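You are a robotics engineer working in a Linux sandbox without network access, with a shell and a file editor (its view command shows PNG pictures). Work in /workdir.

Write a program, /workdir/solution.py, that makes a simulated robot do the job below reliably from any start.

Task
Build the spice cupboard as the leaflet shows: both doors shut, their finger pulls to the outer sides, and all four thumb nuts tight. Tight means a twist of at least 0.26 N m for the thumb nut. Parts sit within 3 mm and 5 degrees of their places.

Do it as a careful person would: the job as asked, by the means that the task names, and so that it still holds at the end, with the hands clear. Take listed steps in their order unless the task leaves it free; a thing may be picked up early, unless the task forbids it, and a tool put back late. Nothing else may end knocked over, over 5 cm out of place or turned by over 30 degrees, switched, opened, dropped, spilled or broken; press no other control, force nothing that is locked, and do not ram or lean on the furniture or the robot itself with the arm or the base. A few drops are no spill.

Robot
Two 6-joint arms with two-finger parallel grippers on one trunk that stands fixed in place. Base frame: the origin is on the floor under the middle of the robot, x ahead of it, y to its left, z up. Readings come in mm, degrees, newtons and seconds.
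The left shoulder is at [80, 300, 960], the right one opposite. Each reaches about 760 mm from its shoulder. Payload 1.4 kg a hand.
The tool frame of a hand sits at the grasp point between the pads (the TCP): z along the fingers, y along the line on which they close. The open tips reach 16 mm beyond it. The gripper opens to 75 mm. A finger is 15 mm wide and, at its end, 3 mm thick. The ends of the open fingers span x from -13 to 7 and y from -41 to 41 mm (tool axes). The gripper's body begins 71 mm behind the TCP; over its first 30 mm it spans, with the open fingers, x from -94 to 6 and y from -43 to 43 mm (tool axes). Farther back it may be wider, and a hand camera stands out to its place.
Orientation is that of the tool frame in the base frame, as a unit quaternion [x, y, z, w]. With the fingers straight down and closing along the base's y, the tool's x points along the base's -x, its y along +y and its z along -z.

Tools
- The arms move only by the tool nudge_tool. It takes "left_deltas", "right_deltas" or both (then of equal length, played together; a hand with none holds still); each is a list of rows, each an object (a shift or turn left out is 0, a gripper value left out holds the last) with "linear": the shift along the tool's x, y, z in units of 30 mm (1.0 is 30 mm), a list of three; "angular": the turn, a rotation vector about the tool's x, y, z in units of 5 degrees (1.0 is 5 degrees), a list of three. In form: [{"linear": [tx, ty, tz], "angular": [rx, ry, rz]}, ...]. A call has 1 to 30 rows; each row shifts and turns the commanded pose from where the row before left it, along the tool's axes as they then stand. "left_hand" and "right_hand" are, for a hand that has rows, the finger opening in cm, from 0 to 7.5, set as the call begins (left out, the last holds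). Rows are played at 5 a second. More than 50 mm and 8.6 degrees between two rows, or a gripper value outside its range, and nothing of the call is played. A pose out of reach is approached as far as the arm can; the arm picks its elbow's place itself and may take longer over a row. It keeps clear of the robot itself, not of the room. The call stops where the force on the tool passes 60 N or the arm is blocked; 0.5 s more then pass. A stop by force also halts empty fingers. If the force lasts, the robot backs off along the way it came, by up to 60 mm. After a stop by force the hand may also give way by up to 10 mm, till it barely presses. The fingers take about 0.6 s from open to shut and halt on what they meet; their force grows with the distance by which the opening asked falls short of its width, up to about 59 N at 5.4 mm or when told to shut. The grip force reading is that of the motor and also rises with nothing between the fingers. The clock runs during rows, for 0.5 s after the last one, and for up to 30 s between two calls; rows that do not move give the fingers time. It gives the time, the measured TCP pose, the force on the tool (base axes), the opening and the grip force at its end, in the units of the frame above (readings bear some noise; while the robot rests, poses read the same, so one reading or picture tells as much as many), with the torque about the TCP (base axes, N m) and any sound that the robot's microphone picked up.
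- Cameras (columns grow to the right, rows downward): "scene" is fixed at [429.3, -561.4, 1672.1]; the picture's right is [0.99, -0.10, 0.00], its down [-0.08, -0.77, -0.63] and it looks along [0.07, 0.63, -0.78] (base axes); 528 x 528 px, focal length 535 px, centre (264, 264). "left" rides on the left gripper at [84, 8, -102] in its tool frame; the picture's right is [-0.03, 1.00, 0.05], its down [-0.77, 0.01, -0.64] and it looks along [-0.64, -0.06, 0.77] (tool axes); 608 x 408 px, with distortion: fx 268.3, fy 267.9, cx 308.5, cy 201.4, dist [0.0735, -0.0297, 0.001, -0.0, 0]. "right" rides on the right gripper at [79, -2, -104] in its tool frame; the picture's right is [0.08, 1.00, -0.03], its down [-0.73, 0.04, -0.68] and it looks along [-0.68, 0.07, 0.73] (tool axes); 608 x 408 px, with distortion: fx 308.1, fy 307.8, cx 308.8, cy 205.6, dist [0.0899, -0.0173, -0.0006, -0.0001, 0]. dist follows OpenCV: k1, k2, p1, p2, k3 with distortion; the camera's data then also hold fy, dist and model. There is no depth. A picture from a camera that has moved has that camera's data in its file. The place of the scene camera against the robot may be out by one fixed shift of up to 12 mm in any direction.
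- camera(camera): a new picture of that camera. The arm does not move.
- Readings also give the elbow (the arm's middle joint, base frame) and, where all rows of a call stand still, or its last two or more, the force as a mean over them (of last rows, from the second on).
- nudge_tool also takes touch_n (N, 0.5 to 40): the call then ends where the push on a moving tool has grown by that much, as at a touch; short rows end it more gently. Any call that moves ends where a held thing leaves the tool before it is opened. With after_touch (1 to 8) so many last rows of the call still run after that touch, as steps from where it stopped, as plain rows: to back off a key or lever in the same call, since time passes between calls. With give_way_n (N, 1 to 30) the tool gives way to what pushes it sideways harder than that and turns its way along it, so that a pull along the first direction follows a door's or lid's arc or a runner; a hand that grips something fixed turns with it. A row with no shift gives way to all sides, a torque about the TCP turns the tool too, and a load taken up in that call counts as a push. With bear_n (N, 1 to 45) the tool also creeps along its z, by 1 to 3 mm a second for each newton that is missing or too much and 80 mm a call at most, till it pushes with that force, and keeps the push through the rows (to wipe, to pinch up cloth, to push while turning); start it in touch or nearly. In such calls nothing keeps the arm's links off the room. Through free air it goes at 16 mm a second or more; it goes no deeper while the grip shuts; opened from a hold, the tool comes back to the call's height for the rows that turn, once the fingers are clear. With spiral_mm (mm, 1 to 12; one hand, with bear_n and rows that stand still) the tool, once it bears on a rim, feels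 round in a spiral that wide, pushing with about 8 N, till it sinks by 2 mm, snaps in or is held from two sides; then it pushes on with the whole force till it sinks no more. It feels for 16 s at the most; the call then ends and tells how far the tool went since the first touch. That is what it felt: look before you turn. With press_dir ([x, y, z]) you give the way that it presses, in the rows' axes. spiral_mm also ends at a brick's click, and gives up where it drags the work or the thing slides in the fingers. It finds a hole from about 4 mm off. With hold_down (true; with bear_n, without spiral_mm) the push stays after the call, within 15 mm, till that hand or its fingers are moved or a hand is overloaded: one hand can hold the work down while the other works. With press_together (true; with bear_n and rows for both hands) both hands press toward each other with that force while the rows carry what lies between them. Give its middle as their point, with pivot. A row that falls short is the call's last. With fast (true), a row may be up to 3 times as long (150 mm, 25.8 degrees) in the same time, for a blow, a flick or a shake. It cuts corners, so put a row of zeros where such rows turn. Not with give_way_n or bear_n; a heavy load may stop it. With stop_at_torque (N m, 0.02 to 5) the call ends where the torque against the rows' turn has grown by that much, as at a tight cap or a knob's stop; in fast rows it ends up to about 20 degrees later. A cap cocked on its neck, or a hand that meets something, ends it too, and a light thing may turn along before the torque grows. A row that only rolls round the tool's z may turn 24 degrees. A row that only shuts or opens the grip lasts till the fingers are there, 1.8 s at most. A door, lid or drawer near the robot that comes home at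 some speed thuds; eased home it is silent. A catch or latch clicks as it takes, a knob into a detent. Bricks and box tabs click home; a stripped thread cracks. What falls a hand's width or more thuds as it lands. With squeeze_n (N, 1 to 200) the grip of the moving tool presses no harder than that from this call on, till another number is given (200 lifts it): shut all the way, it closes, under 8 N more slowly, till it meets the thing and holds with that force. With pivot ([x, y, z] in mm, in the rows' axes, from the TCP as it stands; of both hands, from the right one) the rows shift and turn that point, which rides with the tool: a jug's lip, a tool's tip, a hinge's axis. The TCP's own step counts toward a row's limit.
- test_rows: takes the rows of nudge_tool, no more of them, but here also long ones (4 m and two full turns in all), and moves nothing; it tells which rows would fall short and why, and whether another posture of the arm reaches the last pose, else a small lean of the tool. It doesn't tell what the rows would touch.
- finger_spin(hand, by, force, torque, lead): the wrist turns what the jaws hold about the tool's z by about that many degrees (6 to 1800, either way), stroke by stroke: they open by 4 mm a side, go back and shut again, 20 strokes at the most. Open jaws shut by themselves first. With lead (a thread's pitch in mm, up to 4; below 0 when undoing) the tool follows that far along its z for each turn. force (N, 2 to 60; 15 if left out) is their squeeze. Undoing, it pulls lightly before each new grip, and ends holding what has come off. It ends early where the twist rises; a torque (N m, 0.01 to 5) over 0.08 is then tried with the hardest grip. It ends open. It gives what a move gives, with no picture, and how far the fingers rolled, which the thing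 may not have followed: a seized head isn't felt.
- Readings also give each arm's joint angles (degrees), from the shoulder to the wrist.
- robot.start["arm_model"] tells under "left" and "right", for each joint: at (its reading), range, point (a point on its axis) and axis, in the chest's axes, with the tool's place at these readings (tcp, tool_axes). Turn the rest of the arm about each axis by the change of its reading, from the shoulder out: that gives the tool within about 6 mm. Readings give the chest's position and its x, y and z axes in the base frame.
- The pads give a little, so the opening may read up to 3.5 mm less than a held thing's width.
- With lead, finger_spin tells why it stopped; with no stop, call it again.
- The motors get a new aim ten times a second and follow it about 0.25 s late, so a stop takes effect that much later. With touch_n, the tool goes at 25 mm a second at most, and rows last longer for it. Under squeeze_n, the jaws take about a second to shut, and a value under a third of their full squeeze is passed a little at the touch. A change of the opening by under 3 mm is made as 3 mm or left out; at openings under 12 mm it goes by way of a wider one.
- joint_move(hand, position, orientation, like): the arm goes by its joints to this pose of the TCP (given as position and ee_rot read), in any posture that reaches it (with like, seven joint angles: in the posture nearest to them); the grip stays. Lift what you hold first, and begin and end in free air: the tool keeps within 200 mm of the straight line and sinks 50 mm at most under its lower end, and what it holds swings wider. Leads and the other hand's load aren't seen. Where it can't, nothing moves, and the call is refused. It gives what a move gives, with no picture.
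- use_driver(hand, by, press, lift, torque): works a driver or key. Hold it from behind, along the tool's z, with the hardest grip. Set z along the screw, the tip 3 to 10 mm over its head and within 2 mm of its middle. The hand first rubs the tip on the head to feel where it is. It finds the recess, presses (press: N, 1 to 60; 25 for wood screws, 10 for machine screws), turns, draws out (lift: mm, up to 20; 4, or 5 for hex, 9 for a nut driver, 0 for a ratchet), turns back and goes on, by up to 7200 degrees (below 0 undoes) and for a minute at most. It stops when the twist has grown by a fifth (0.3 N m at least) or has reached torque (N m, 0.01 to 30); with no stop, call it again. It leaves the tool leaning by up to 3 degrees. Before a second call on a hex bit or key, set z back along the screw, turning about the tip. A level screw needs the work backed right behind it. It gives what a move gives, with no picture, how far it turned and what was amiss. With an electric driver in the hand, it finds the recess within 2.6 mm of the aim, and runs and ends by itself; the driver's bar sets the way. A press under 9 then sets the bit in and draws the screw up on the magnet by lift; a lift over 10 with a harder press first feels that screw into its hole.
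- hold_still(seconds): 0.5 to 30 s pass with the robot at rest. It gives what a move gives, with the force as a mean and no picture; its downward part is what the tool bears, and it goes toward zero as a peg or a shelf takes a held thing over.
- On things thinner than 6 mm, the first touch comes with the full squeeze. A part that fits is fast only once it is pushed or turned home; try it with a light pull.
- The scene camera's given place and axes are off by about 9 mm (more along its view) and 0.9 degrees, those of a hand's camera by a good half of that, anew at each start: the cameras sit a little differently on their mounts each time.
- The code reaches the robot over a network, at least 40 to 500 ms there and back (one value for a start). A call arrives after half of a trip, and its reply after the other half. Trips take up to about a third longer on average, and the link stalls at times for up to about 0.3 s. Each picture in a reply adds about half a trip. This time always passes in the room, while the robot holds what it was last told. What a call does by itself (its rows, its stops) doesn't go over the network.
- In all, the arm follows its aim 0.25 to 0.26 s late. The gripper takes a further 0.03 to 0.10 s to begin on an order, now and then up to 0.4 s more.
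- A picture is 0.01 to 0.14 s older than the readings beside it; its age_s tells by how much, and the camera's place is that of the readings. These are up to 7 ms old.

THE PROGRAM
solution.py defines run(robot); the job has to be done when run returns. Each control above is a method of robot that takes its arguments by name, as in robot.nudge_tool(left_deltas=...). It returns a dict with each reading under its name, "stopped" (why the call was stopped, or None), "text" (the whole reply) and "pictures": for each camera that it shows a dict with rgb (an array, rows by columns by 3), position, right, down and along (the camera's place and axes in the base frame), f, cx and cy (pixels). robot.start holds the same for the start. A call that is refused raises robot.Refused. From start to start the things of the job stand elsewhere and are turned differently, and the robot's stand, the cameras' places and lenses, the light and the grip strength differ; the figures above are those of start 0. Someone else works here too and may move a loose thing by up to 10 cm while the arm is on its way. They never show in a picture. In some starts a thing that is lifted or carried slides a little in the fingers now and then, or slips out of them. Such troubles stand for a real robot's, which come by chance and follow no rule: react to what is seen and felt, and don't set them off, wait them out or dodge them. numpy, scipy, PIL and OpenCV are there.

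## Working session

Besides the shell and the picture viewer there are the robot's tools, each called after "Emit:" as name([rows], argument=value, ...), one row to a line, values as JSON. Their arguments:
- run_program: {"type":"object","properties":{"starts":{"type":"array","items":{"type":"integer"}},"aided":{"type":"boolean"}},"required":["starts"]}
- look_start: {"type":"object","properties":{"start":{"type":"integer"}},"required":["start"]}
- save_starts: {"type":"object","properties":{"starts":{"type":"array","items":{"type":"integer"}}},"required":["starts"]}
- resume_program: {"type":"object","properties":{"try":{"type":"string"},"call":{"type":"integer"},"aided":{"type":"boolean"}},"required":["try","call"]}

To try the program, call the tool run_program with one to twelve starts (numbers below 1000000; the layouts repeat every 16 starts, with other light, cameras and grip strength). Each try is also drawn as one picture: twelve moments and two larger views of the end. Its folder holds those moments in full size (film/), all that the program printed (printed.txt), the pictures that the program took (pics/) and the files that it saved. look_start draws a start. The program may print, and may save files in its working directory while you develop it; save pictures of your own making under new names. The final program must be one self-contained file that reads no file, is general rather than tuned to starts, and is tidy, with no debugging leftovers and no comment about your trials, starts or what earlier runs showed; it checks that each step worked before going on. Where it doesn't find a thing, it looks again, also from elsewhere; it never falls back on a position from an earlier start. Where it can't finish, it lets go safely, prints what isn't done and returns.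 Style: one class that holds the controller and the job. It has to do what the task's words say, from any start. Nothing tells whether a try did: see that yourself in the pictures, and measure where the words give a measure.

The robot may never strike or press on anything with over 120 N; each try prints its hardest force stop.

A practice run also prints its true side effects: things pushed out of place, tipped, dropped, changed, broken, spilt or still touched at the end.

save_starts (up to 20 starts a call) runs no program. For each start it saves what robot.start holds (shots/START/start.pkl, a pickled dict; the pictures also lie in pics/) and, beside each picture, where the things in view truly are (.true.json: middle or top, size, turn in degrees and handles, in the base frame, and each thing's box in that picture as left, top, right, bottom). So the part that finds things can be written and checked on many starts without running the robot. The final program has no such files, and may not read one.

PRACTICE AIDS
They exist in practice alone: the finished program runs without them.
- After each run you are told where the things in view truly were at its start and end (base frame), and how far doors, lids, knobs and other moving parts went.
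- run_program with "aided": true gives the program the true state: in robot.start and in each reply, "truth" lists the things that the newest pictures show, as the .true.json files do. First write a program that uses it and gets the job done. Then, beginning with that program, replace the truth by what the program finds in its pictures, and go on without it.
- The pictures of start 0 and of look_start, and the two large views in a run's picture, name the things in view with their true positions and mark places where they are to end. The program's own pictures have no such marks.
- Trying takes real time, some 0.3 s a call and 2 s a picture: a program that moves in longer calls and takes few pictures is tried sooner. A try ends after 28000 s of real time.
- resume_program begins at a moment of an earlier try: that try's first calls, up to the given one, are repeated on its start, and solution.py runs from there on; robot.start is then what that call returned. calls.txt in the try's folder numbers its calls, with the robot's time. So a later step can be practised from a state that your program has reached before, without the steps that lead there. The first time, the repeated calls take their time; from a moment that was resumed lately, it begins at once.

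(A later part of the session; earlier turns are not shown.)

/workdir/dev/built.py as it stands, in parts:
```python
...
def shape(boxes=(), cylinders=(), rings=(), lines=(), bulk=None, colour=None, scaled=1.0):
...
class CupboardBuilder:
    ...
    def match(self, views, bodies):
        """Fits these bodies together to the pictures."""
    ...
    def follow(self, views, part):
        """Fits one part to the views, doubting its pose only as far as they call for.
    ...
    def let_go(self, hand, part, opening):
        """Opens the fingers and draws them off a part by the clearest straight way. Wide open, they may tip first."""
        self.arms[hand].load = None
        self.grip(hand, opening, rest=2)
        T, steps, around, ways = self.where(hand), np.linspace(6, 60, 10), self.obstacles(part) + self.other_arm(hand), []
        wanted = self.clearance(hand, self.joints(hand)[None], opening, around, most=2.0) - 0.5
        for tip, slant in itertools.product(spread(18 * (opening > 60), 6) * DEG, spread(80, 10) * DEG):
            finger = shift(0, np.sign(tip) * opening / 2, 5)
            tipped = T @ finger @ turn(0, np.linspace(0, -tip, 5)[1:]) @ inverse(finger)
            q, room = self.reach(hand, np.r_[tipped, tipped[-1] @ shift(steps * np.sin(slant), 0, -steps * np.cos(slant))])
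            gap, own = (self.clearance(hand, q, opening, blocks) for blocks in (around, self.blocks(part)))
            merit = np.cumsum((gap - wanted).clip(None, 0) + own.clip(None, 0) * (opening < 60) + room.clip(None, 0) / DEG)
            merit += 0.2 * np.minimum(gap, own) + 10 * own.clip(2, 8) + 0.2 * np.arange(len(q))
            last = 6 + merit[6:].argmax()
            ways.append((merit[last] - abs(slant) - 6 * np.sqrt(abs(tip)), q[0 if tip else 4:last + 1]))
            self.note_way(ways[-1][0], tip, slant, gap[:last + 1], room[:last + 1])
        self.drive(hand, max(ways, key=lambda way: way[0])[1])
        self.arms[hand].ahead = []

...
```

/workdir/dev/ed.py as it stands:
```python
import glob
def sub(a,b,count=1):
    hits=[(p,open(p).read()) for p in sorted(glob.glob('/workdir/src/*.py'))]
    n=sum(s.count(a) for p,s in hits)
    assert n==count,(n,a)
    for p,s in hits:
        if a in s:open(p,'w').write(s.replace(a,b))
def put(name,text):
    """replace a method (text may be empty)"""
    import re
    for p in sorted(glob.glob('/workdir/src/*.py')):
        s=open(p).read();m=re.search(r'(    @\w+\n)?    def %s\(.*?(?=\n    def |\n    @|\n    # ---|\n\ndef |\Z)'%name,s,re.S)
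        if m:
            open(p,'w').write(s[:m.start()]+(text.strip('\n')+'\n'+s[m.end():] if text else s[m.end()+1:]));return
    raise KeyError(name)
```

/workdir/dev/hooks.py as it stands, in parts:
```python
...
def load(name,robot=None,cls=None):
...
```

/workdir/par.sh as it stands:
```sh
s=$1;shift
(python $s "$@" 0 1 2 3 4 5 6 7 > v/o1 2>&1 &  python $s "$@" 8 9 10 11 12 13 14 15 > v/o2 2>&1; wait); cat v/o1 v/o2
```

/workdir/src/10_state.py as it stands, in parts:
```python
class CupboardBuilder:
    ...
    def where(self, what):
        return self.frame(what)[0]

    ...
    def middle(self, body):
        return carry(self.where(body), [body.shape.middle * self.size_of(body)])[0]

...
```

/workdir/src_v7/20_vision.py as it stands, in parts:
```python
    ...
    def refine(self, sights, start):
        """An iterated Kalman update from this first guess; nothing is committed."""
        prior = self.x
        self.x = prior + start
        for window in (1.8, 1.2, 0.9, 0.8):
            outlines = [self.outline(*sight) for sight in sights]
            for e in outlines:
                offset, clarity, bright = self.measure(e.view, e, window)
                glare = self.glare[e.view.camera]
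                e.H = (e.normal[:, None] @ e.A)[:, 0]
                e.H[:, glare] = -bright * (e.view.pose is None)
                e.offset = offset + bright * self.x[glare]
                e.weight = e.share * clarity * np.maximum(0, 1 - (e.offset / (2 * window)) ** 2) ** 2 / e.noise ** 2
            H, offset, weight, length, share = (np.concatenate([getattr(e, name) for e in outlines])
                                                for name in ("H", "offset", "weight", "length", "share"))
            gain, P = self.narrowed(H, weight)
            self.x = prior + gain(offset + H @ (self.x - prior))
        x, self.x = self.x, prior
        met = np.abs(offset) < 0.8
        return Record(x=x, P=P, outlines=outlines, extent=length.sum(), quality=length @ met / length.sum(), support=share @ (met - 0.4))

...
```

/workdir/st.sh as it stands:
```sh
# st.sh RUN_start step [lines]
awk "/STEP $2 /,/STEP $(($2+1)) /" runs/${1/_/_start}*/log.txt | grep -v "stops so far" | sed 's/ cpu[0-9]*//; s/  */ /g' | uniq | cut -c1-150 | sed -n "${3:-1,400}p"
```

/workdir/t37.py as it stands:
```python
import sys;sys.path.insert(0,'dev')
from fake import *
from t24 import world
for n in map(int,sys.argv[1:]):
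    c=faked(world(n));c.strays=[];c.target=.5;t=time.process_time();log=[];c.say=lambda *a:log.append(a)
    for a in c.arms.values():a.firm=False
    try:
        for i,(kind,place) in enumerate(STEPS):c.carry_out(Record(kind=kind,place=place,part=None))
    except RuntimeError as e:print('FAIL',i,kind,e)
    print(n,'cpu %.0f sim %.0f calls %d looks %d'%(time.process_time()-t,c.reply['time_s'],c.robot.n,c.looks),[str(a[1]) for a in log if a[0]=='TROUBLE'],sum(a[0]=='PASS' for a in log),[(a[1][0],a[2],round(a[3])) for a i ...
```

```bash
cd /workdir && sed -n 110,393p src/25_find.py
```

```text
        self.bodies.append(body)
        best = Record(merit=FOUND, pose=None)
        for fit in self.locate(body, views, guesses, spreads, tries)[:2]:
            self.attach(body, "bench", fit.guess @ motion(fit.x[body.index]), np.minimum(spreads, (1.2, 1.2, 1.2, 0.5, 0.5, 0.4)))
            single = [self.match([e.view], [body]) for e in sorted(fit.outlines, key=lambda e: -e.length.sum())[:6]]
            merit = sum(f.quality * f.extent for f in single) / (100 + sum(f.extent for f in single))
            self.note(kind, fit.merit, merit, body.pose)
            best = max(best, Record(merit=(merit + fit.merit) / 2, pose=body.pose), key=lambda f: f.merit)
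        if best.pose is None:
            self.bodies.remove(body)
            self.x, self.P = self.x[:-6], self.P[:-6, :-6]
            return None
        self.attach(body, "bench", best.pose, np.multiply(spreads, 0.5))
        return body

    def area(self, kind):
        """The bounds on the bench within which things of this kind are laid out."""
        holders = [rack for rack in self.racks if (kind, rack.kind) == ("nut", "post rack")]
        tips = self.blocks(holders[0])[0][1] if holders else carry(self.where(self.base), box_corners(WHOLE_BENCH))
        return np.array([tips.min(0), tips.max(0)])[:, :2]

    def discover(self, kind, views, area=None):
        """Looks for one more thing of this kind in these views."""
        views = self.fixed(views)
        self.erase(views, self.bodies + self.racks)
        name = "full " + kind if kind in SLOTS else kind
        rests, spreads = RESTING.get(kind, RESTING["flat"])
        if area is None:
            rests, area = rests[:1], self.area(kind)
        yaws = np.arange(0, 2 * np.pi / (2 if kind == "post" else SYMMETRY.get(kind, 1)), 6 / SHAPES[kind].radius)
        guesses = [(score, T) for rest in rests for score, T in self.guesses(name, views, self.sized(rest), area, yaws, 1 + spreads[0])
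                   if np.hypot(T[0, 3] - 60, abs(T[1, 3]) - 300) < 810]
        body = self.take_in(name, views, sorted(guesses, key=lambda g: -g[0]), spreads)
        if body and kind in SLOTS:
            self.racks.append(self.bodies.pop())
            body.kind, body.shape = kind, SHAPES[kind]
            parts = [self.new_body(part, self.sized(T), RACK_PLAY[part], body) for part, T in SLOTS[kind]]
            self.bodies += parts
            for part in parts:
                part.slot = body, part.pose
                self.accept(self.match(views, [part]))
        return body

    def find_leaflet(self):
        """The leaflet leans behind the base and has to be kept clear of."""
        foot, views = inverse(self.where("bench")) @ self.where(self.base) @ shift(0, 0, -BASE_TOP), self.fixed(self.views)
        rest, area = shift(0, 0, 2.5) @ turn(1, 30 * DEG), foot[:2, 3] + np.array([[80, -130], [210, 130]])
        self.erase(views, self.bodies + self.racks)
        guesses = {kind: self.guesses(kind, views, rest, area, heading(foot) + spread(18, 1.5) * DEG, 4.0) for kind in LEAFLETS}
        for kind in sorted(guesses, key=lambda kind: -sum(score for score, _ in guesses[kind][:3]))[:3]:
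            if self.take_in(kind, views, guesses[kind], (3, 18, 3, 0.2, 0.3, 1)):
                return self.racks.append(self.bodies.pop())
        self.unseen.append(block(box((-10, 70), 265, (0, 290)), self.where("bench") @ foot @ shift(112, 0, 0) @ rest))

    # ------------------------------------------------------------ looking

    def accept(self, fit):
        good = fit.quality > 0.45 + 8 / (fit.extent + 10)
        if good:
            self.x, self.P = fit.x, fit.P
        return good

    def follow(self, views, part):
        """Fits one part to the views, doubting its pose only as far as they call for.

        Tells whether they bear the part out; None if too little of it shows.
        """
        before, fits = self.P, []
        for spreads, price in [(np.zeros(6), 0)] + DOUBTS[self.state(part)]:
            self.P = before.copy()
            self.doubt(part, spreads)
            fits.append(self.match(views, [part]))
            fits[-1].support -= price
            if fits[-1].quality > 0.85:
                break
        self.P, best = before, max(fits, key=lambda fit: fit.support)
        self.note_ladder(fits)
        return True if self.accept(best) else False if best.extent > 100 else None

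    def match_widely(self, views, bodies, index, spreads):
        """Like match; but if the fit is poor, some unknowns may be further off than was thought."""
        fit, before = self.match(views, bodies), self.P
        if fit.extent < 300 or fit.quality > 0.65:
            return fit
        self.P = before.copy()
        self.loosen(index, spreads)
        wider, self.P = self.match(views, bodies), before
        self.say('WIDER', '%.2f %.2f' % (fit.quality, wider.quality))
        return wider if wider.quality > max(0.65, fit.quality + 0.15) else fit

    def register(self, view, focus=None):
        """Fits the parts at rest to a view, and then follows the part in focus."""
        arm = self.arms.get(view.camera)
        if arm and arm.opening > 2 and not arm.load:
            self.accept(self.match([view], arm.fingers))
        others = [body for body in self.bodies if body is not focus and not self.in_hand(body)]
        view.support = 0.0
        if others:
            fit = self.match_widely([view], others, arm.wobble, 8 * WOBBLE) if arm else self.match([view], others)
            view.support = fit.support * self.accept(fit)
        seen = focus and self.follow([view], focus)
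        view.place = inverse(self.where("bench")) @ self.camera_frame(view)[0]
        return seen

    def look(self, camera, focus=None):
        picture = self.robot.camera(camera=camera)["pictures"][camera]
        if camera in SIDE:
            arm = self.arms[camera]
            arm.q = self.sharpened(camera, arm.q, self.given_pose(picture) @ inverse(arm.camera), 6.0)
        self.lenses[camera] = self.prepare(camera, picture)
        self.views = self.views[1 - self.memory:] + [self.lenses[camera]]
        return self.register(self.views[-1], focus)

    def recalibrate(self):
        """Goes through all views a few more times, the most telling first, and keeps the outcome that fits them best."""
        now, best = self.postures(), Record(support=-np.inf)
        for _ in range(3):
            self.x, self.P = self.x.copy(), np.pad(self.first_doubt / 2, (0, len(self.x) - len(self.first_doubt)))
            for body in self.bodies:
                self.doubt(body, (3, 3, 0.3, 0.1, 0.1, 1) if body is self.base else (2, 2, 0.7, 0.5, 0.5, 1))
            for view in sorted(self.views, key=lambda view: -view.support):
                for hand, posture in view.arms.items():
                    self.set_posture(hand, *posture)
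                    self.loosen(self.arms[hand].wobble, WOBBLE, keep=0.0)
                self.register(view)
            outcome = Record(support=sum(view.support for view in self.views), x=self.x, P=self.P,
                             views=[Record(**vars(view)) for view in self.views])
            best = max(best, outcome, key=lambda result: result.support)
        self.x, self.P, self.views = best.x, best.P, best.views
        for hand, posture in now.items():
            self.set_posture(hand, *posture)
            self.loosen(self.arms[hand].wobble, WOBBLE, keep=0.0)

    def viewpoints(self, hand, target, distance, slopes):
        """Clear postures in which the hand's camera has the target beside its fingers, and where it then is."""
        toward = np.arctan2(*(target - shoulder(hand))[1::-1])
        swing, slope, roll, far = self.rng.uniform((-1.5, slopes[0] * DEG, -1, 0.85), (1.5, slopes[1] * DEG, 1, 1.4), (2500, 4)).T
        sight = shift(*target) @ turn(2, toward + swing) @ turn(1, -slope) @ turn(2, roll) @ shift(0, 0, far * distance)
        q, room = self.reach(hand, sight @ turn(1, 24 * DEG) @ FINGERS_DOWN @ shift(*-self.lens_pose(hand)[:3, 3]))
        keep = np.flatnonzero(room > 3 * DEG)[:250]
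        keep = keep[self.clearance(hand, q[keep], AJAR, self.obstacles() + self.other_arm(hand)) > 20]
        return q[keep], sight[keep, :3, 3]

    def look_over(self, hand, target, distance=370.0, focus=None):
        """Looks down on a spot from a side from which it has not been seen lately."""
        for slopes in ((10, 45), (45, 65)):
            q, eyes = self.viewpoints(hand, target, distance * (1 + slopes[0] / 200), slopes)
            if len(q):
                earlier = carry(self.where("bench"), [view.place[:3, 3] for view in self.views])
                novelty = np.linalg.norm(eyes[:, None] - earlier, axis=2).min(1).clip(0, 0.35 * distance)
                costs = 0.15 * effort(q, self.joints(hand)) + 0.3 * np.linalg.norm(eyes - target, axis=1) - novelty
                return self.look_from(hand, q, costs, focus)
        return False

    def look_from(self, hand, postures, costs, focus):
        """Looks from the cheapest of these postures that the arm can get to."""
        there = any(self.travel(hand, q, AJAR, False) for q in postures[np.argsort(costs)[:3]])
        return self.look(hand, focus) if there else None

    def offset_terms(self, part, points):
        """How the unknowns move these points of a part against the base."""
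        (T, J), base = self.frame(part), self.frame(self.base)[1]
        return np.concatenate([np.diag([1, 1, 0.5]) @ twists(shift(*-p))[:3] @ (J - base) for p in carry(T, points)])

    def watch(self, hand, part, points):
        """Brings a hand's camera to where it tells most about these points of a part, and looks."""
        terms, now = self.offset_terms(part, points), self.postures()[hand]
        spots = carry(self.where(part), points)
        postures = np.concatenate([self.viewpoints(hand, spot, distance, (20, 95))[0][:12]
                                   for spot, distance in ((spots.mean(0), 230), (spots[0], 210), (spots[-1], 210), (spots.mean(0), 330))])

        def doubt_left(q):
            self.set_posture(hand, q - self.joint_error(hand, q), AJAR, now[2])
            view = Record(**{**vars(self.lenses[hand]), "arms": self.postures()})
            shown = self.visible(view, [part] + [body for body in self.bodies if body.placed and body is not part])
            if not shown:
                return np.inf
            e = self.outline(view, shown)
            H = (e.normal[:, None] @ e.A)[:, 0]
            return np.sqrt(np.trace(terms @ self.narrowed(H, 2 * e.share)[1] @ terms.T) / len(points))

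        self.loosen(self.arms[hand].wobble, WOBBLE, keep=0.0)
        costs = [doubt_left(q) * (2000 + effort(q, now[0]) + effort(q, UPRIGHT)) for q in postures]
        self.set_posture(hand, *now)
        return self.look_from(hand, postures, costs, part)

    def unsure(self, part, points):
        terms = self.offset_terms(part, points)
        return np.sqrt(np.diag(terms @ self.P @ terms.T).max())

    def size_up(self, hand, part, points, within):
        """Watches the other hand's load from as many sides as it takes to know these points of it."""
        for _ in range(4):
            seen = self.watch(hand, part, points)
            if seen is False:
                self.doubt(part, SLIP)
            elif seen and self.unsure(part, points) < within:
                break
            within *= 1.3
        return seen

    def park(self, hand, insist=True):
        tool = shift(215, 400 * SIDE[hand], 1030) @ turn(2, 30 * DEG * SIDE[hand]) @ turn(1, -15 * DEG) @ FINGERS_DOWN
        goal = backward(hand, tool)
        if effort(goal, self.joints(hand)) > 30 and not self.arms[hand].load:
            self.travel(hand, goal, insist=insist)

    def find_base(self):
        """Finds the base with its rods while the arms' errors are still unknown."""
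        self.base = self.new_body("base", np.eye(4), np.zeros(6))
        self.base.placed = True
        for y, swing, hand in [(y, swing, hand) for y, swing in ((200, -12), (120, -30), (330, 10)) for hand in SIDE]:
            tool = shift(340, y * SIDE[hand], 1020) @ turn(2, swing * DEG * SIDE[hand]) @ turn(1, -10 * DEG) @ FINGERS_DOWN
            self.travel(hand, self.reach(hand, tool)[0], AJAR)
            self.look(hand)
            views = self.views[-1:]
            eye = (inverse(self.where("bench")) @ self.camera_frame(views[0])[0])[:3, 3]
            guesses = [g for z in np.linspace(-50, 50, 5) + BASE_TOP for g in self.guesses(
                "base", views, shift(0, 0, z), np.array([[380, -200], [750, 400]]), np.arange(-36, 37, 4) * DEG, 6)[:30]]
            for _, T in guesses:
                T[:3, 3] = eye + (T[:3, 3] - eye) * (BASE_TOP - eye[2]) / (T[2, 3] - eye[2])
            self.bodies = [self.base]
            fits = self.locate(self.base, views, sorted(guesses, key=lambda g: -g[0]), (25, 25, 0.3, 0.1, 0.1, 4))
            if fits and fits[0].merit > 0.66 and self.accept(fits[0]):
                self.base.pose = fits[0].guess
                return hand
            self.bodies = []
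            self.park(hand)
        raise RuntimeError("the base was not found")

    def survey(self):
        """Finds everything, and measures the arms' errors against the base."""
        self.unseen = [block(box((200, 1500), 1500, (0, 945)), np.eye(4)), block(box((680, 1500), 1500, (0, 1000)), np.eye(4))]
        for hand in SIDE:
            self.look(hand)
            self.park(hand)
        first = self.find_base()
        for hand in (first, OTHER[first]):
            for x, y in SURVEY_SPOTS[hand]:
                self.look_over(hand, carry(self.where(self.base), [(x, y, 0)])[0])
            self.park(hand)
        self.look("scene")
        self.unseen = [block(box(700, (-1500, -570), (-30, 110)), self.where(self.base))]
        self.recalibrate()
        missing = [kind for kind in (*SLOTS, "shelf") if not self.discover(kind, self.views)]
        self.recalibrate()
        self.find_leaflet()
        missing = [kind for kind in missing + ["top", "rail", "track"] if not self.discover(kind, self.views)]
        for _ in range(4):
            self.discover("nut", self.views)
        for kind in missing:
            self.search_for(kind)
        self.memory = 8
        footprints = [tips[:, :2] for body in self.bodies + self.racks if body.kind not in LEAFLETS for _, tips in self.blocks(body)]
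        self.bench_edges = ConvexHull(np.concatenate(footprints)).equations

    def look_around(self, spot):
        """Three new views of a spot on the bench."""
        self.park(OTHER[nearer_hand(spot)])
        for _ in range(3):
            self.look_over(nearer_hand(spot), np.r_[spot[:2], self.bench], 300.0)
        return self.fixed(self.views[-3:])

    def search_for(self, kind, near=None):
        """Looks for a thing from new places: first around a spot, then all over the bench."""
        spots = carry(self.where(self.base), [(x, y, 0) for x, y in sorted(SEARCH_SPOTS, key=lambda p: -p[1] * LIES.get(kind, 0))])
        for spot in [near] * (near is not None) + [self.area(kind).mean(0)] * (kind == "nut") + list(spots):
            body = self.discover(kind, self.look_around(spot), spot[:2] + np.array([[-210], [210]]))
            if body:
                return body
        raise RuntimeError(f"no {kind} was found")

    def refind(self, part):
        """Finds a part again that is not where it was: in its rack, which may have moved, or else on the bench."""
        spot = self.middle(part)
        if part.slot and np.linalg.norm(spot - self.middle(rack := part.slot[0])) < 250:
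            self.attach(part, *part.slot, RACK_PLAY[part.kind])
            views, racked = self.look_around(self.middle(part)), [body for body in self.bodies if body.parent is rack]
            for far in (1, 4):
                self.accept(self.match_widely(views, racked + [rack], rack.index, np.array([10, 10, 0, 0, 0, 3 * DEG]) * far))
            if self.follow(views, part) and self.match(views, [part]).quality > 0.65:
                return
        self.bodies.remove(part)
        self.search_for(part.kind, spot)
```

```bash
cd /workdir && cat > t71.py <<'EOF'
import sys;sys.path.insert(0,'dev')
from hooks import *
run=sys.argv[1].replace('_','_start')
for n in sys.argv[2:]:
    c=load(f'runs/{run}/s{int(n):04d}.pkl');v=c.views[-1];c.say=lambda *a:0
    T=c.where(v.camera)[:3,3]
    part=min(c.bodies,key=lambda b:np.linalg.norm(c.middle(b)-T))
    f=c.match([v],[part]);o=f.outlines[0]
    print(n,part.kind,'%.2f/%d'%(f.quality,f.extent),c.follow([v],part),'noise %.2f'%np.median(o.noise),[round(float(o.length@(abs(o.offset)<t)/o.length.sum()),2) for t in (.8,1.1,1.4,1.7,2)])
EOF
python t71.py 022_113 126 129 145 160 172 189; grep -h "X$" runs/02[0-2]*/log.txt | grep look | awk '{print $5}' | sort | uniq -c; grep -c "has moved away" runs/0{19,20,21,22}*/log.txt | grep -v ":0"
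```

```text
126 post 0.49/1355 True noise 0.62 [0.49, 0.6, 0.86, 0.96, 0.98]
129 post 0.43/1550 False noise 0.71 [0.43, 0.73, 0.85, 0.97, 1.0]
145 post 0.36/1254 False noise 0.72 [0.36, 0.58, 0.77, 0.9, 0.92]
160 post 0.46/1244 False noise 0.71 [0.46, 0.68, 0.78, 0.87, 1.0]
172 post 0.41/1090 False noise 0.61 [0.41, 0.57, 0.77, 0.95, 0.97]
189 post 0.71/1253 True noise 0.72 [0.71, 0.9, 0.92, 0.94, 0.98]
    208 left
    111 right
runs/020_start100/log.txt:1
runs/020_start106/log.txt:1
runs/020_start98/log.txt:1
runs/022_start113/log.txt:4
runs/022_start116/log.txt:1
runs/022_start120/log.txt:1
```

```bash
cd /workdir && grep -n "noise" src/*.py dev/hooks.py sv.py | cut -c1-170; grep -n "def screw" src/50_job.py; for r in 020_100 020_106 020_98 022_116 022_120; do grep -B4 "has moved away" runs/${r/_/_start}/log.txt | sed 's/ cpu[0-9]*//; s/  */ /g' | cut -c1-120; done
```

```text
src/20_vision.py:129:            noise = np.hypot(0.3, 0.25 * np.linalg.norm(G[:, 0], axis=1) * body.shape.scaled)
src/20_vision.py:130:            columns.append((probed[:, 0], span, noise, A.reshape(len(rows), 2, -1), body.shape.labels[which] + 1000 * number))
src/20_vision.py:131:        pixels, span, noise, A, label = (np.concatenate(c) for c in zip(*columns))
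src/20_vision.py:134:                      noise=noise, share=length / (12 + np.bincount(label, length)[label] / 4))
src/20_vision.py:227:                e.weight = e.share * clarity * np.maximum(0, 1 - (e.offset / (2 * window)) ** 2) ** 2 / e.noise ** 2
420:    def screw(self, step):
 ! 478 None ['heard: thud']
[479 1149s] look right long plank 1.00/219 0.00/0X 0.55/768
[481 1157s] settle [ 1.1 8.9 37.6] [-1.4 -0.2 1. ] -> 0.83
[482 1157s] look right long plank 1.00/219 0.00/0X 0.42/731X
[484 1161s] TROUBLE the long plank has moved away
[1176 2647s] PLAN nut right 1.264784840520326 4 0.0
[1178 2652s] look right nut 0.97/188 0.92/75 0.90/127
[1180 2660s] settle [ 1.9 24. 32.1] [-1.4 -0.2 -1.5] -> 0.49
[1181 2660s] look right nut 1.00/188 0.86/57 0.12/144X
[1183 2663s] TROUBLE the nut has moved away
[745 1867s] look left rail 0.87/210 0.55/1623 0.47/777
[746 1872s] settle [-26.7 -7.6 23.8] -> 0.70
[747 1872s] WIDER 0.65 0.64
[747 1872s] look left rail 0.96/210 0.65/998 0.39/912X
[749 1876s] TROUBLE the rail has moved away
[558 1359s] PLAN long plank left 1.7779388474232176 305 0.0
[561 1368s] look left long plank 1.00/287 0.91/187 0.50/455
[562 1373s] settle [ 5.2 11.3 38.6] -> 1.46
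[563 1373s] look left long plank 1.00/287 0.00/0X 0.43/563X
[565 1377s] TROUBLE the long plank has moved away
[556 1265s] settle [-38.6 6.3 11. ] [1.3 0.6 3.3] [1.4 0.3 3. ] -> 2.33
[557 1265s] look right top 0.91/252 0.00/0X 0.99/1395
[560 1276s] settle [-29.3 4.9 12.7] [ 4.4 -3.6 12.2] [ 4.6 -3.2 11.7] -> 8.75
[561 1276s] look right top 0.93/252 0.00/0X 0.45/1430X
[563 1280s] TROUBLE the top has moved away
```

```bash
cd /workdir && cat > e2.py <<'EOF'
import sys;sys.path.insert(0,'dev')
from ed import *
sub("noise = np.hypot(0.3, 0.25 * np.linalg.norm(G[:, 0], axis=1) * body.shape.scaled)","vague = 0.25 * np.linalg.norm(G[:, 0], axis=1) * body.shape.scaled")
sub("columns.append((probed[:, 0], span, noise, A","columns.append((probed[:, 0], span, vague, A")
sub("pixels, span, noise, A, label =","pixels, span, vague, A, label =")
sub("noise=noise, share=","vague=vague, share=")
sub("** 2) ** 2 / e.noise ** 2\n","** 2) ** 2\n                e.weight /= 0.3 ** 2 + e.vague ** 2\n                e.met = np.abs(e.offset) < np.maximum(0.8, 2 * e.vague)\n")
sub('''            H, offset, weight, length, share = (np.concatenate([getattr(e, name) for e in outlines])
                                                for name in ("H", "offset", "weight", "length", "share"))''','''            H, offset, weight, length, share, met = (np.concatenate([getattr(e, name) for e in outlines])
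                                                     for name in ("H", "offset", "weight", "length", "share", "met"))''')
sub("        met = np.abs(offset) < 0.8\n","")
EOF
grep -c vague src/20_vision.py; python e2.py; sed -i 's/o.noise/o.vague/' t71.py; python t71.py 022_113 126 129 145 160 172 189; python t71.py 022_116 563; python t71.py 022_120 561; python t71.py 020_98 747;python t71.py 020_100 482; python sv.py 022_120 557 561
```

```text
0
126 post 0.62/1355 True noise 0.54 [0.49, 0.6, 0.86, 0.96, 0.98]
129 post 0.78/1550 True noise 0.65 [0.43, 0.73, 0.85, 0.97, 1.0]
145 post 0.75/1254 True noise 0.65 [0.36, 0.58, 0.77, 0.9, 0.92]
160 post 0.76/1244 True noise 0.65 [0.46, 0.68, 0.78, 0.87, 1.0]
172 post 0.53/1090 True noise 0.53 [0.41, 0.57, 0.77, 0.95, 0.97]
189 post 0.92/1253 True noise 0.65 [0.71, 0.9, 0.92, 0.94, 0.98]
563 long plank 0.50/568 False noise 0.45 [0.5, 0.52, 0.55, 0.55, 0.55]
561 top 0.43/1396 True noise 0.38 [0.4, 0.46, 0.51, 0.53, 0.56]
747 rail 0.67/921 True noise 0.52 [0.38, 0.52, 0.67, 0.7, 0.72]
482 long plank 0.42/731 False noise 0.44 [0.42, 0.42, 0.42, 0.48, 0.48]
```

View /workdir/v/a.png

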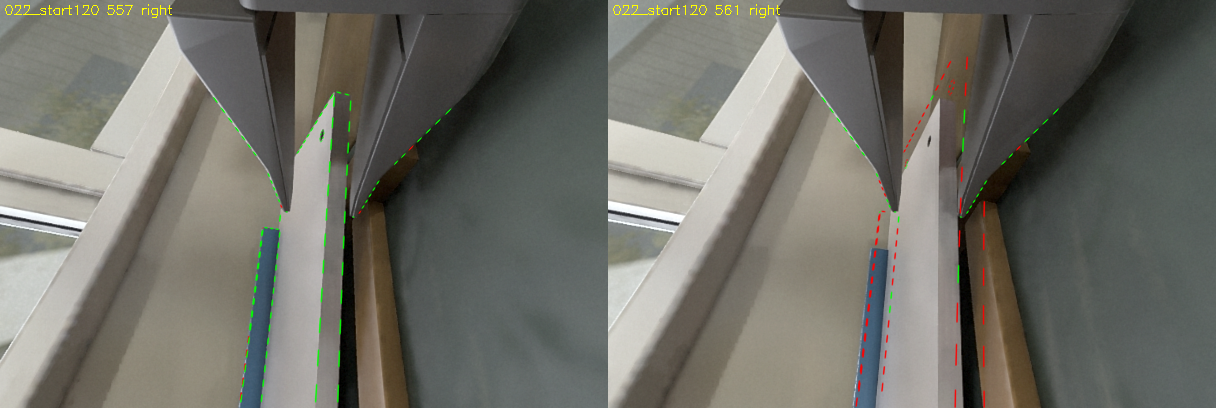

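```bash
cd /workdir && python - <<'EOF'
import sys;sys.path.insert(0,'dev')
from ed import *
sub("merit[last] - abs(slant) - 6 * np.sqrt(abs(tip)),","merit[last] - abs(slant) - 10 * abs(tip) - 7 * bool(tip),")
EOF
grep -n "note_way" -A8 dev/hooks.py | cut -c1-260 | head -24; time sh par.sh t67.py
```

```text
24:    def note_way(s,*a):s.__dict__.setdefault('ways',[]).append(a)
25-    def let_go(s,hand,part,opening):
26-        s.ways=[];super().let_go(hand,part,opening);m,t,sl,g,r=max(s.ways,key=lambda w:w[0]);g0=max((w for w in s.ways if not w[1]),key=lambda w:w[0])[3];s.ways=[];A=s.arms[hand]
27-        s.say('LEFT',hand,'tip %.0f slant %.0f gap %.1f (%.1f) end %.0f/%d room %.0f lag %.0f'%(t/DEG,sl/DEG,g.min(),g0.min(),g[-1],6*len(g)-24,r.min()/DEG,np.linalg.norm((A.command-forward(hand,A.q))[:3,3])))
28-    def note(s,k,a,b,T):s.say('locate',k,'%.2f/%.2f'%(a,b),T[:3,3].round())
29-    def report(s,hand,part,place,tag=''):
30-        s.say('REPORT',tag,part.kind,six_of(inverse(s.where(s.base)@s.sized(place))@s.where(part))/[1,1,1,DEG,DEG,DEG],'F',s.reply[hand+'_ft_force'],'open',s.arms[hand].opening)
31-    def settle(s,hand,goal,what=None,points=((0,0,10),),within=.6,tries=5):
32-        s.trace=[];s.aim=(goal,what or hand,points);m=super().settle(hand,goal,what,points,within,tries);s.say('settle',*s.trace,'-> %.2f'%m);s.aim=None;return m
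0 
   5sho tip 0 slant -30 gap 1.4 (1.4) end 1/18 room 13 0s 
   9lon tip -12 slant 30 gap 4.6 (-5.6) end 18/60 room 17 0s
1 
   5sho tip 0 slant 20 gap 7.1 (7.1) end 7/24 room -2 0s
2 
   9lon tip 12 slant 30 gap 5.5 (-5.4) end 18/60 room 15 0s
3 
   9lon tip 0 slant 20 gap -0.6 (-0.6) end 25/54 room 0 0s
4 
   9lon tip 12 slant 30 gap 3.6 (-5.4) end 18/60 room 20 0s 
   12doo tip 0 slant 0 gap -0.6 (-0.6) end 25/60 room 9 0s
5
6 
   9lon tip -18 slant 20 gap 0.6 (-5.8) end 23/60 room 17 0s
7 
   9lon tip -12 slant 30 gap 7.4 (-5.7) end 19/60 room 16 0s
8
9
10
11 
   9lon tip -12 slant 0 gap -2.8 (-5.4) end 16/60 room 14 0s
12
13
14
15 
   5sho tip 0 slant 20 gap 6.6 (6.6) end 7/24 room -0 0s 
   6sho tip 0 slant 30 gap -1.8 (-1.8) end 2/36 room -0 2s 
   7tra tip 0 slant -30 gap -0.7 (-0.7) end -1/60 room 52 0s
real	3m56.484s
user	7m44.340s
sys	0m0.690s
```

```bash
cd /workdir && python build.py dev && (python t37.py 0 > v/o1 2>&1 & python t37.py 7 > v/o2 2>&1; wait); tail -n 5 v/o1 v/o2 | cut -c1-300; cat dev/harness_full.py
```

```text
undefined set()
==> v/o1 <==
    return action(step)
  File "/workdir/dev/built.py", line 2126, in screw
    self.seat(nut, shift(0, 0, max(0, THREAD - step.turns)) @ seated)
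                                               ^^^^^^^^^^
AttributeError: 'types.SimpleNamespace' object has no attribute 'turns'

==> v/o2 <==
    return action(step)
  File "/workdir/dev/built.py", line 2126, in screw
    self.seat(nut, shift(0, 0, max(0, THREAD - step.turns)) @ seated)
                                               ^^^^^^^^^^
AttributeError: 'types.SimpleNamespace' object has no attribute 'turns'
import sys;sys.path.insert(0,'/workdir/dev')
from hooks import *
def job(c):
    if not hasattr(c,'i'):c.survey();c.i=0;c.checkpoint('survey',24)
    while c.i<len(STEPS):
        s=c.steps[c.i];kind,place=s.kind,s.place;c.say('STEP',c.i,kind);c.carry_out(s);c.i+=1
        goal=carry(c.where(c.base)@c.sized(place),[SHAPES[kind].middle*c.scale])[0]-6*UP*(kind=='nut')
        t=sorted(c.truth(kind),key=lambda t:np.linalg.norm(t[0]-goal))[:1]
        c.say('TRUTH',kind,*[(p-goal,y,ti) for p,y,ti in t]);c.checkpoint('done',4)
        if t and kind!='nut' and np.linalg.norm(t[0][0]-goal)>15:return
    for s in c.steps[12:14]:c.say('NOTE door %.1f'%c.misfit(s.part,s.place))
    c.withdraw()
def run(robot):harness(robot,job)
```

```bash
cd /workdir && sed -n 52,100p dev/hooks.py | cut -c1-240; cat t37.py
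```

```text
def load(name,robot=None,cls=None):
    import io
    class U(pickle.Unpickler):
        def persistent_load(_,k):return SHAPES.get(k) or SHAPES["leaflet 100"]
    d=U(io.BytesIO(zlib.decompress(open(name,'rb').read()))).load()
    c=object.__new__(cls or Dev);vars(c).update(d);c.robot=Link(robot or Record(start=None,Refused=KeyError),d['n']);c.robot.truth=vars(c).pop('truth')
    def fat(v):
        G=v.given;w=c.prepare(v.camera,dict(rgb=cv2.imdecode(v.rgb,1),f=v.focal[0],fy=v.focal[1],cx=v.centre[0]+.5,cy=v.centre[1]+.5,dist=v.lens,position=G[:3,3],right=G[:3,0],down=G[:3,1],along=G[:3,2]));w.arms=v.arms;w.place=getattr(v,"pl
    c.views=[fat(v) for v in c.views];c.lenses={k:fat(v) for k,v in c.lenses.items()}
    return c
def harness(robot,job,*resume):
    out=sys.stdout;sys.stdout=open('log.txt','w',buffering=1)
    if robot.start['time_s']>1:
        cs=[load(glob.glob('/workdir/runs/'+r.replace('_','_start').replace(':','*/c')+'.pkl')[0],robot) for r in resume]
        d=[abs(c.reply['time_s']-robot.start['time_s'])+sum(np.abs(np.subtract(c.reply[h+'_position'],robot.start[h+'_position'])).sum() for h in SIDE) for c in cs]
        c=cs[np.argmin(d)];del cs;print('RESUME',resume[np.argmin(d)],min(d));c.read(robot.start)
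    else:c=Dev(Link(robot))
    try:job(c)
    except Exception:traceback.print_exc(file=sys.stdout);c.checkpoint('crash')
    c.say('END');sys.stdout=out
import sys;sys.path.insert(0,'dev')
from fake import *
from t24 import world
for n in map(int,sys.argv[1:]):
    c=faked(world(n));c.strays=[];c.target=.5;t=time.process_time();log=[];c.say=lambda *a:log.append(a)
    for a in c.arms.values():a.firm=False
    try:
        for i,(kind,place) in enumerate(STEPS):c.carry_out(Record(kind=kind,place=place,part=None))
    except RuntimeError as e:print('FAIL',i,kind,e)
    print(n,'cpu %.0f sim %.0f calls %d looks %d'%(time.process_time()-t,c.reply['time_s'],c.robot.n,c.looks),[str(a[1]) for a in log if a[0]=='TROUBLE'],sum(a[0]=='PASS' for a in log),[(a[1][0],a[2],round(a[3])) for a in log if a[0]=='SCREW'],flush=True)
```

```bash
cd /workdir && sed -i 's/part=None))/part=None,turns=0.))/' t37.py && sed -i "s/^    c.views=\[fat(v) for v in c.views\]/    [vars(s).setdefault('turns',0.) for s in getattr(c,'steps',[])]\n&/" dev/hooks.py && python build.py dev && (python t37.py 0 > v/o1 2>&1 & python t37.py 7 > v/o2 2>&1; wait); tail -n 5 v/o1 v/o2 | cut -c1-300
```

```text
undefined set()
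==> v/o1 <==
0 cpu 157 sim 2288 calls 912 looks 342 [] 13 [('l', 82.5, 40), ('r', 60.0, 80), ('l', 150.0, 20), ('r', 90.0, 60)]

==> v/o2 <==
7 cpu 158 sim 2256 calls 869 looks 342 [] 13 [('l', 67.5, 60), ('r', 82.5, 50), ('l', 135.0, 50), ('r', 142.5, 30)]
```

```bash
cd /workdir && free -m; cat /sys/fs/cgroup/memory.max /sys/fs/cgroup/memory.peak 2>/dev/null; df -h . | tail -1; du -sh runs; ls runs | cut -d_ -f1 | uniq -c | tail -12 | tr '\n' ' '; tail -qn1 runs/022_start11[234]/log.txt; /usr/bin/time -v python t71.py 022_113 126 2>&1 | grep Maximum
```

```text
               total        used        free      shared  buff/cache   available
Mem:            3983         393        3380          13         482        3590
Swap:              0           0           0
/dev/vda        252G   18G   64G  22% /
14G	runs
      4 011       2 012       2 013       1 014       1 015       6 016       6 017       6 018       8 019       8 020       8 021       8 022 [1397 3445s cpu236] END
[1322 3200s cpu239] END
[1365 3399s cpu231] END
```

```bash
cd /workdir && cat > mon.sh <<'EOF'
for i in $(seq 1 700); do echo "$(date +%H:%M) $(free -m | awk '/Mem/{print $7}') $(ps -eo rss,comm | awk '/python/ && $1>60000{printf "%d ", $1/1024}')"; sleep 15; done > v/mon.txt
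EOF
nohup sh mon.sh >/dev/null 2>&1 &
sleep 1; cat /workdir/v/mon.txt
```

```text
12:43 3598 
```

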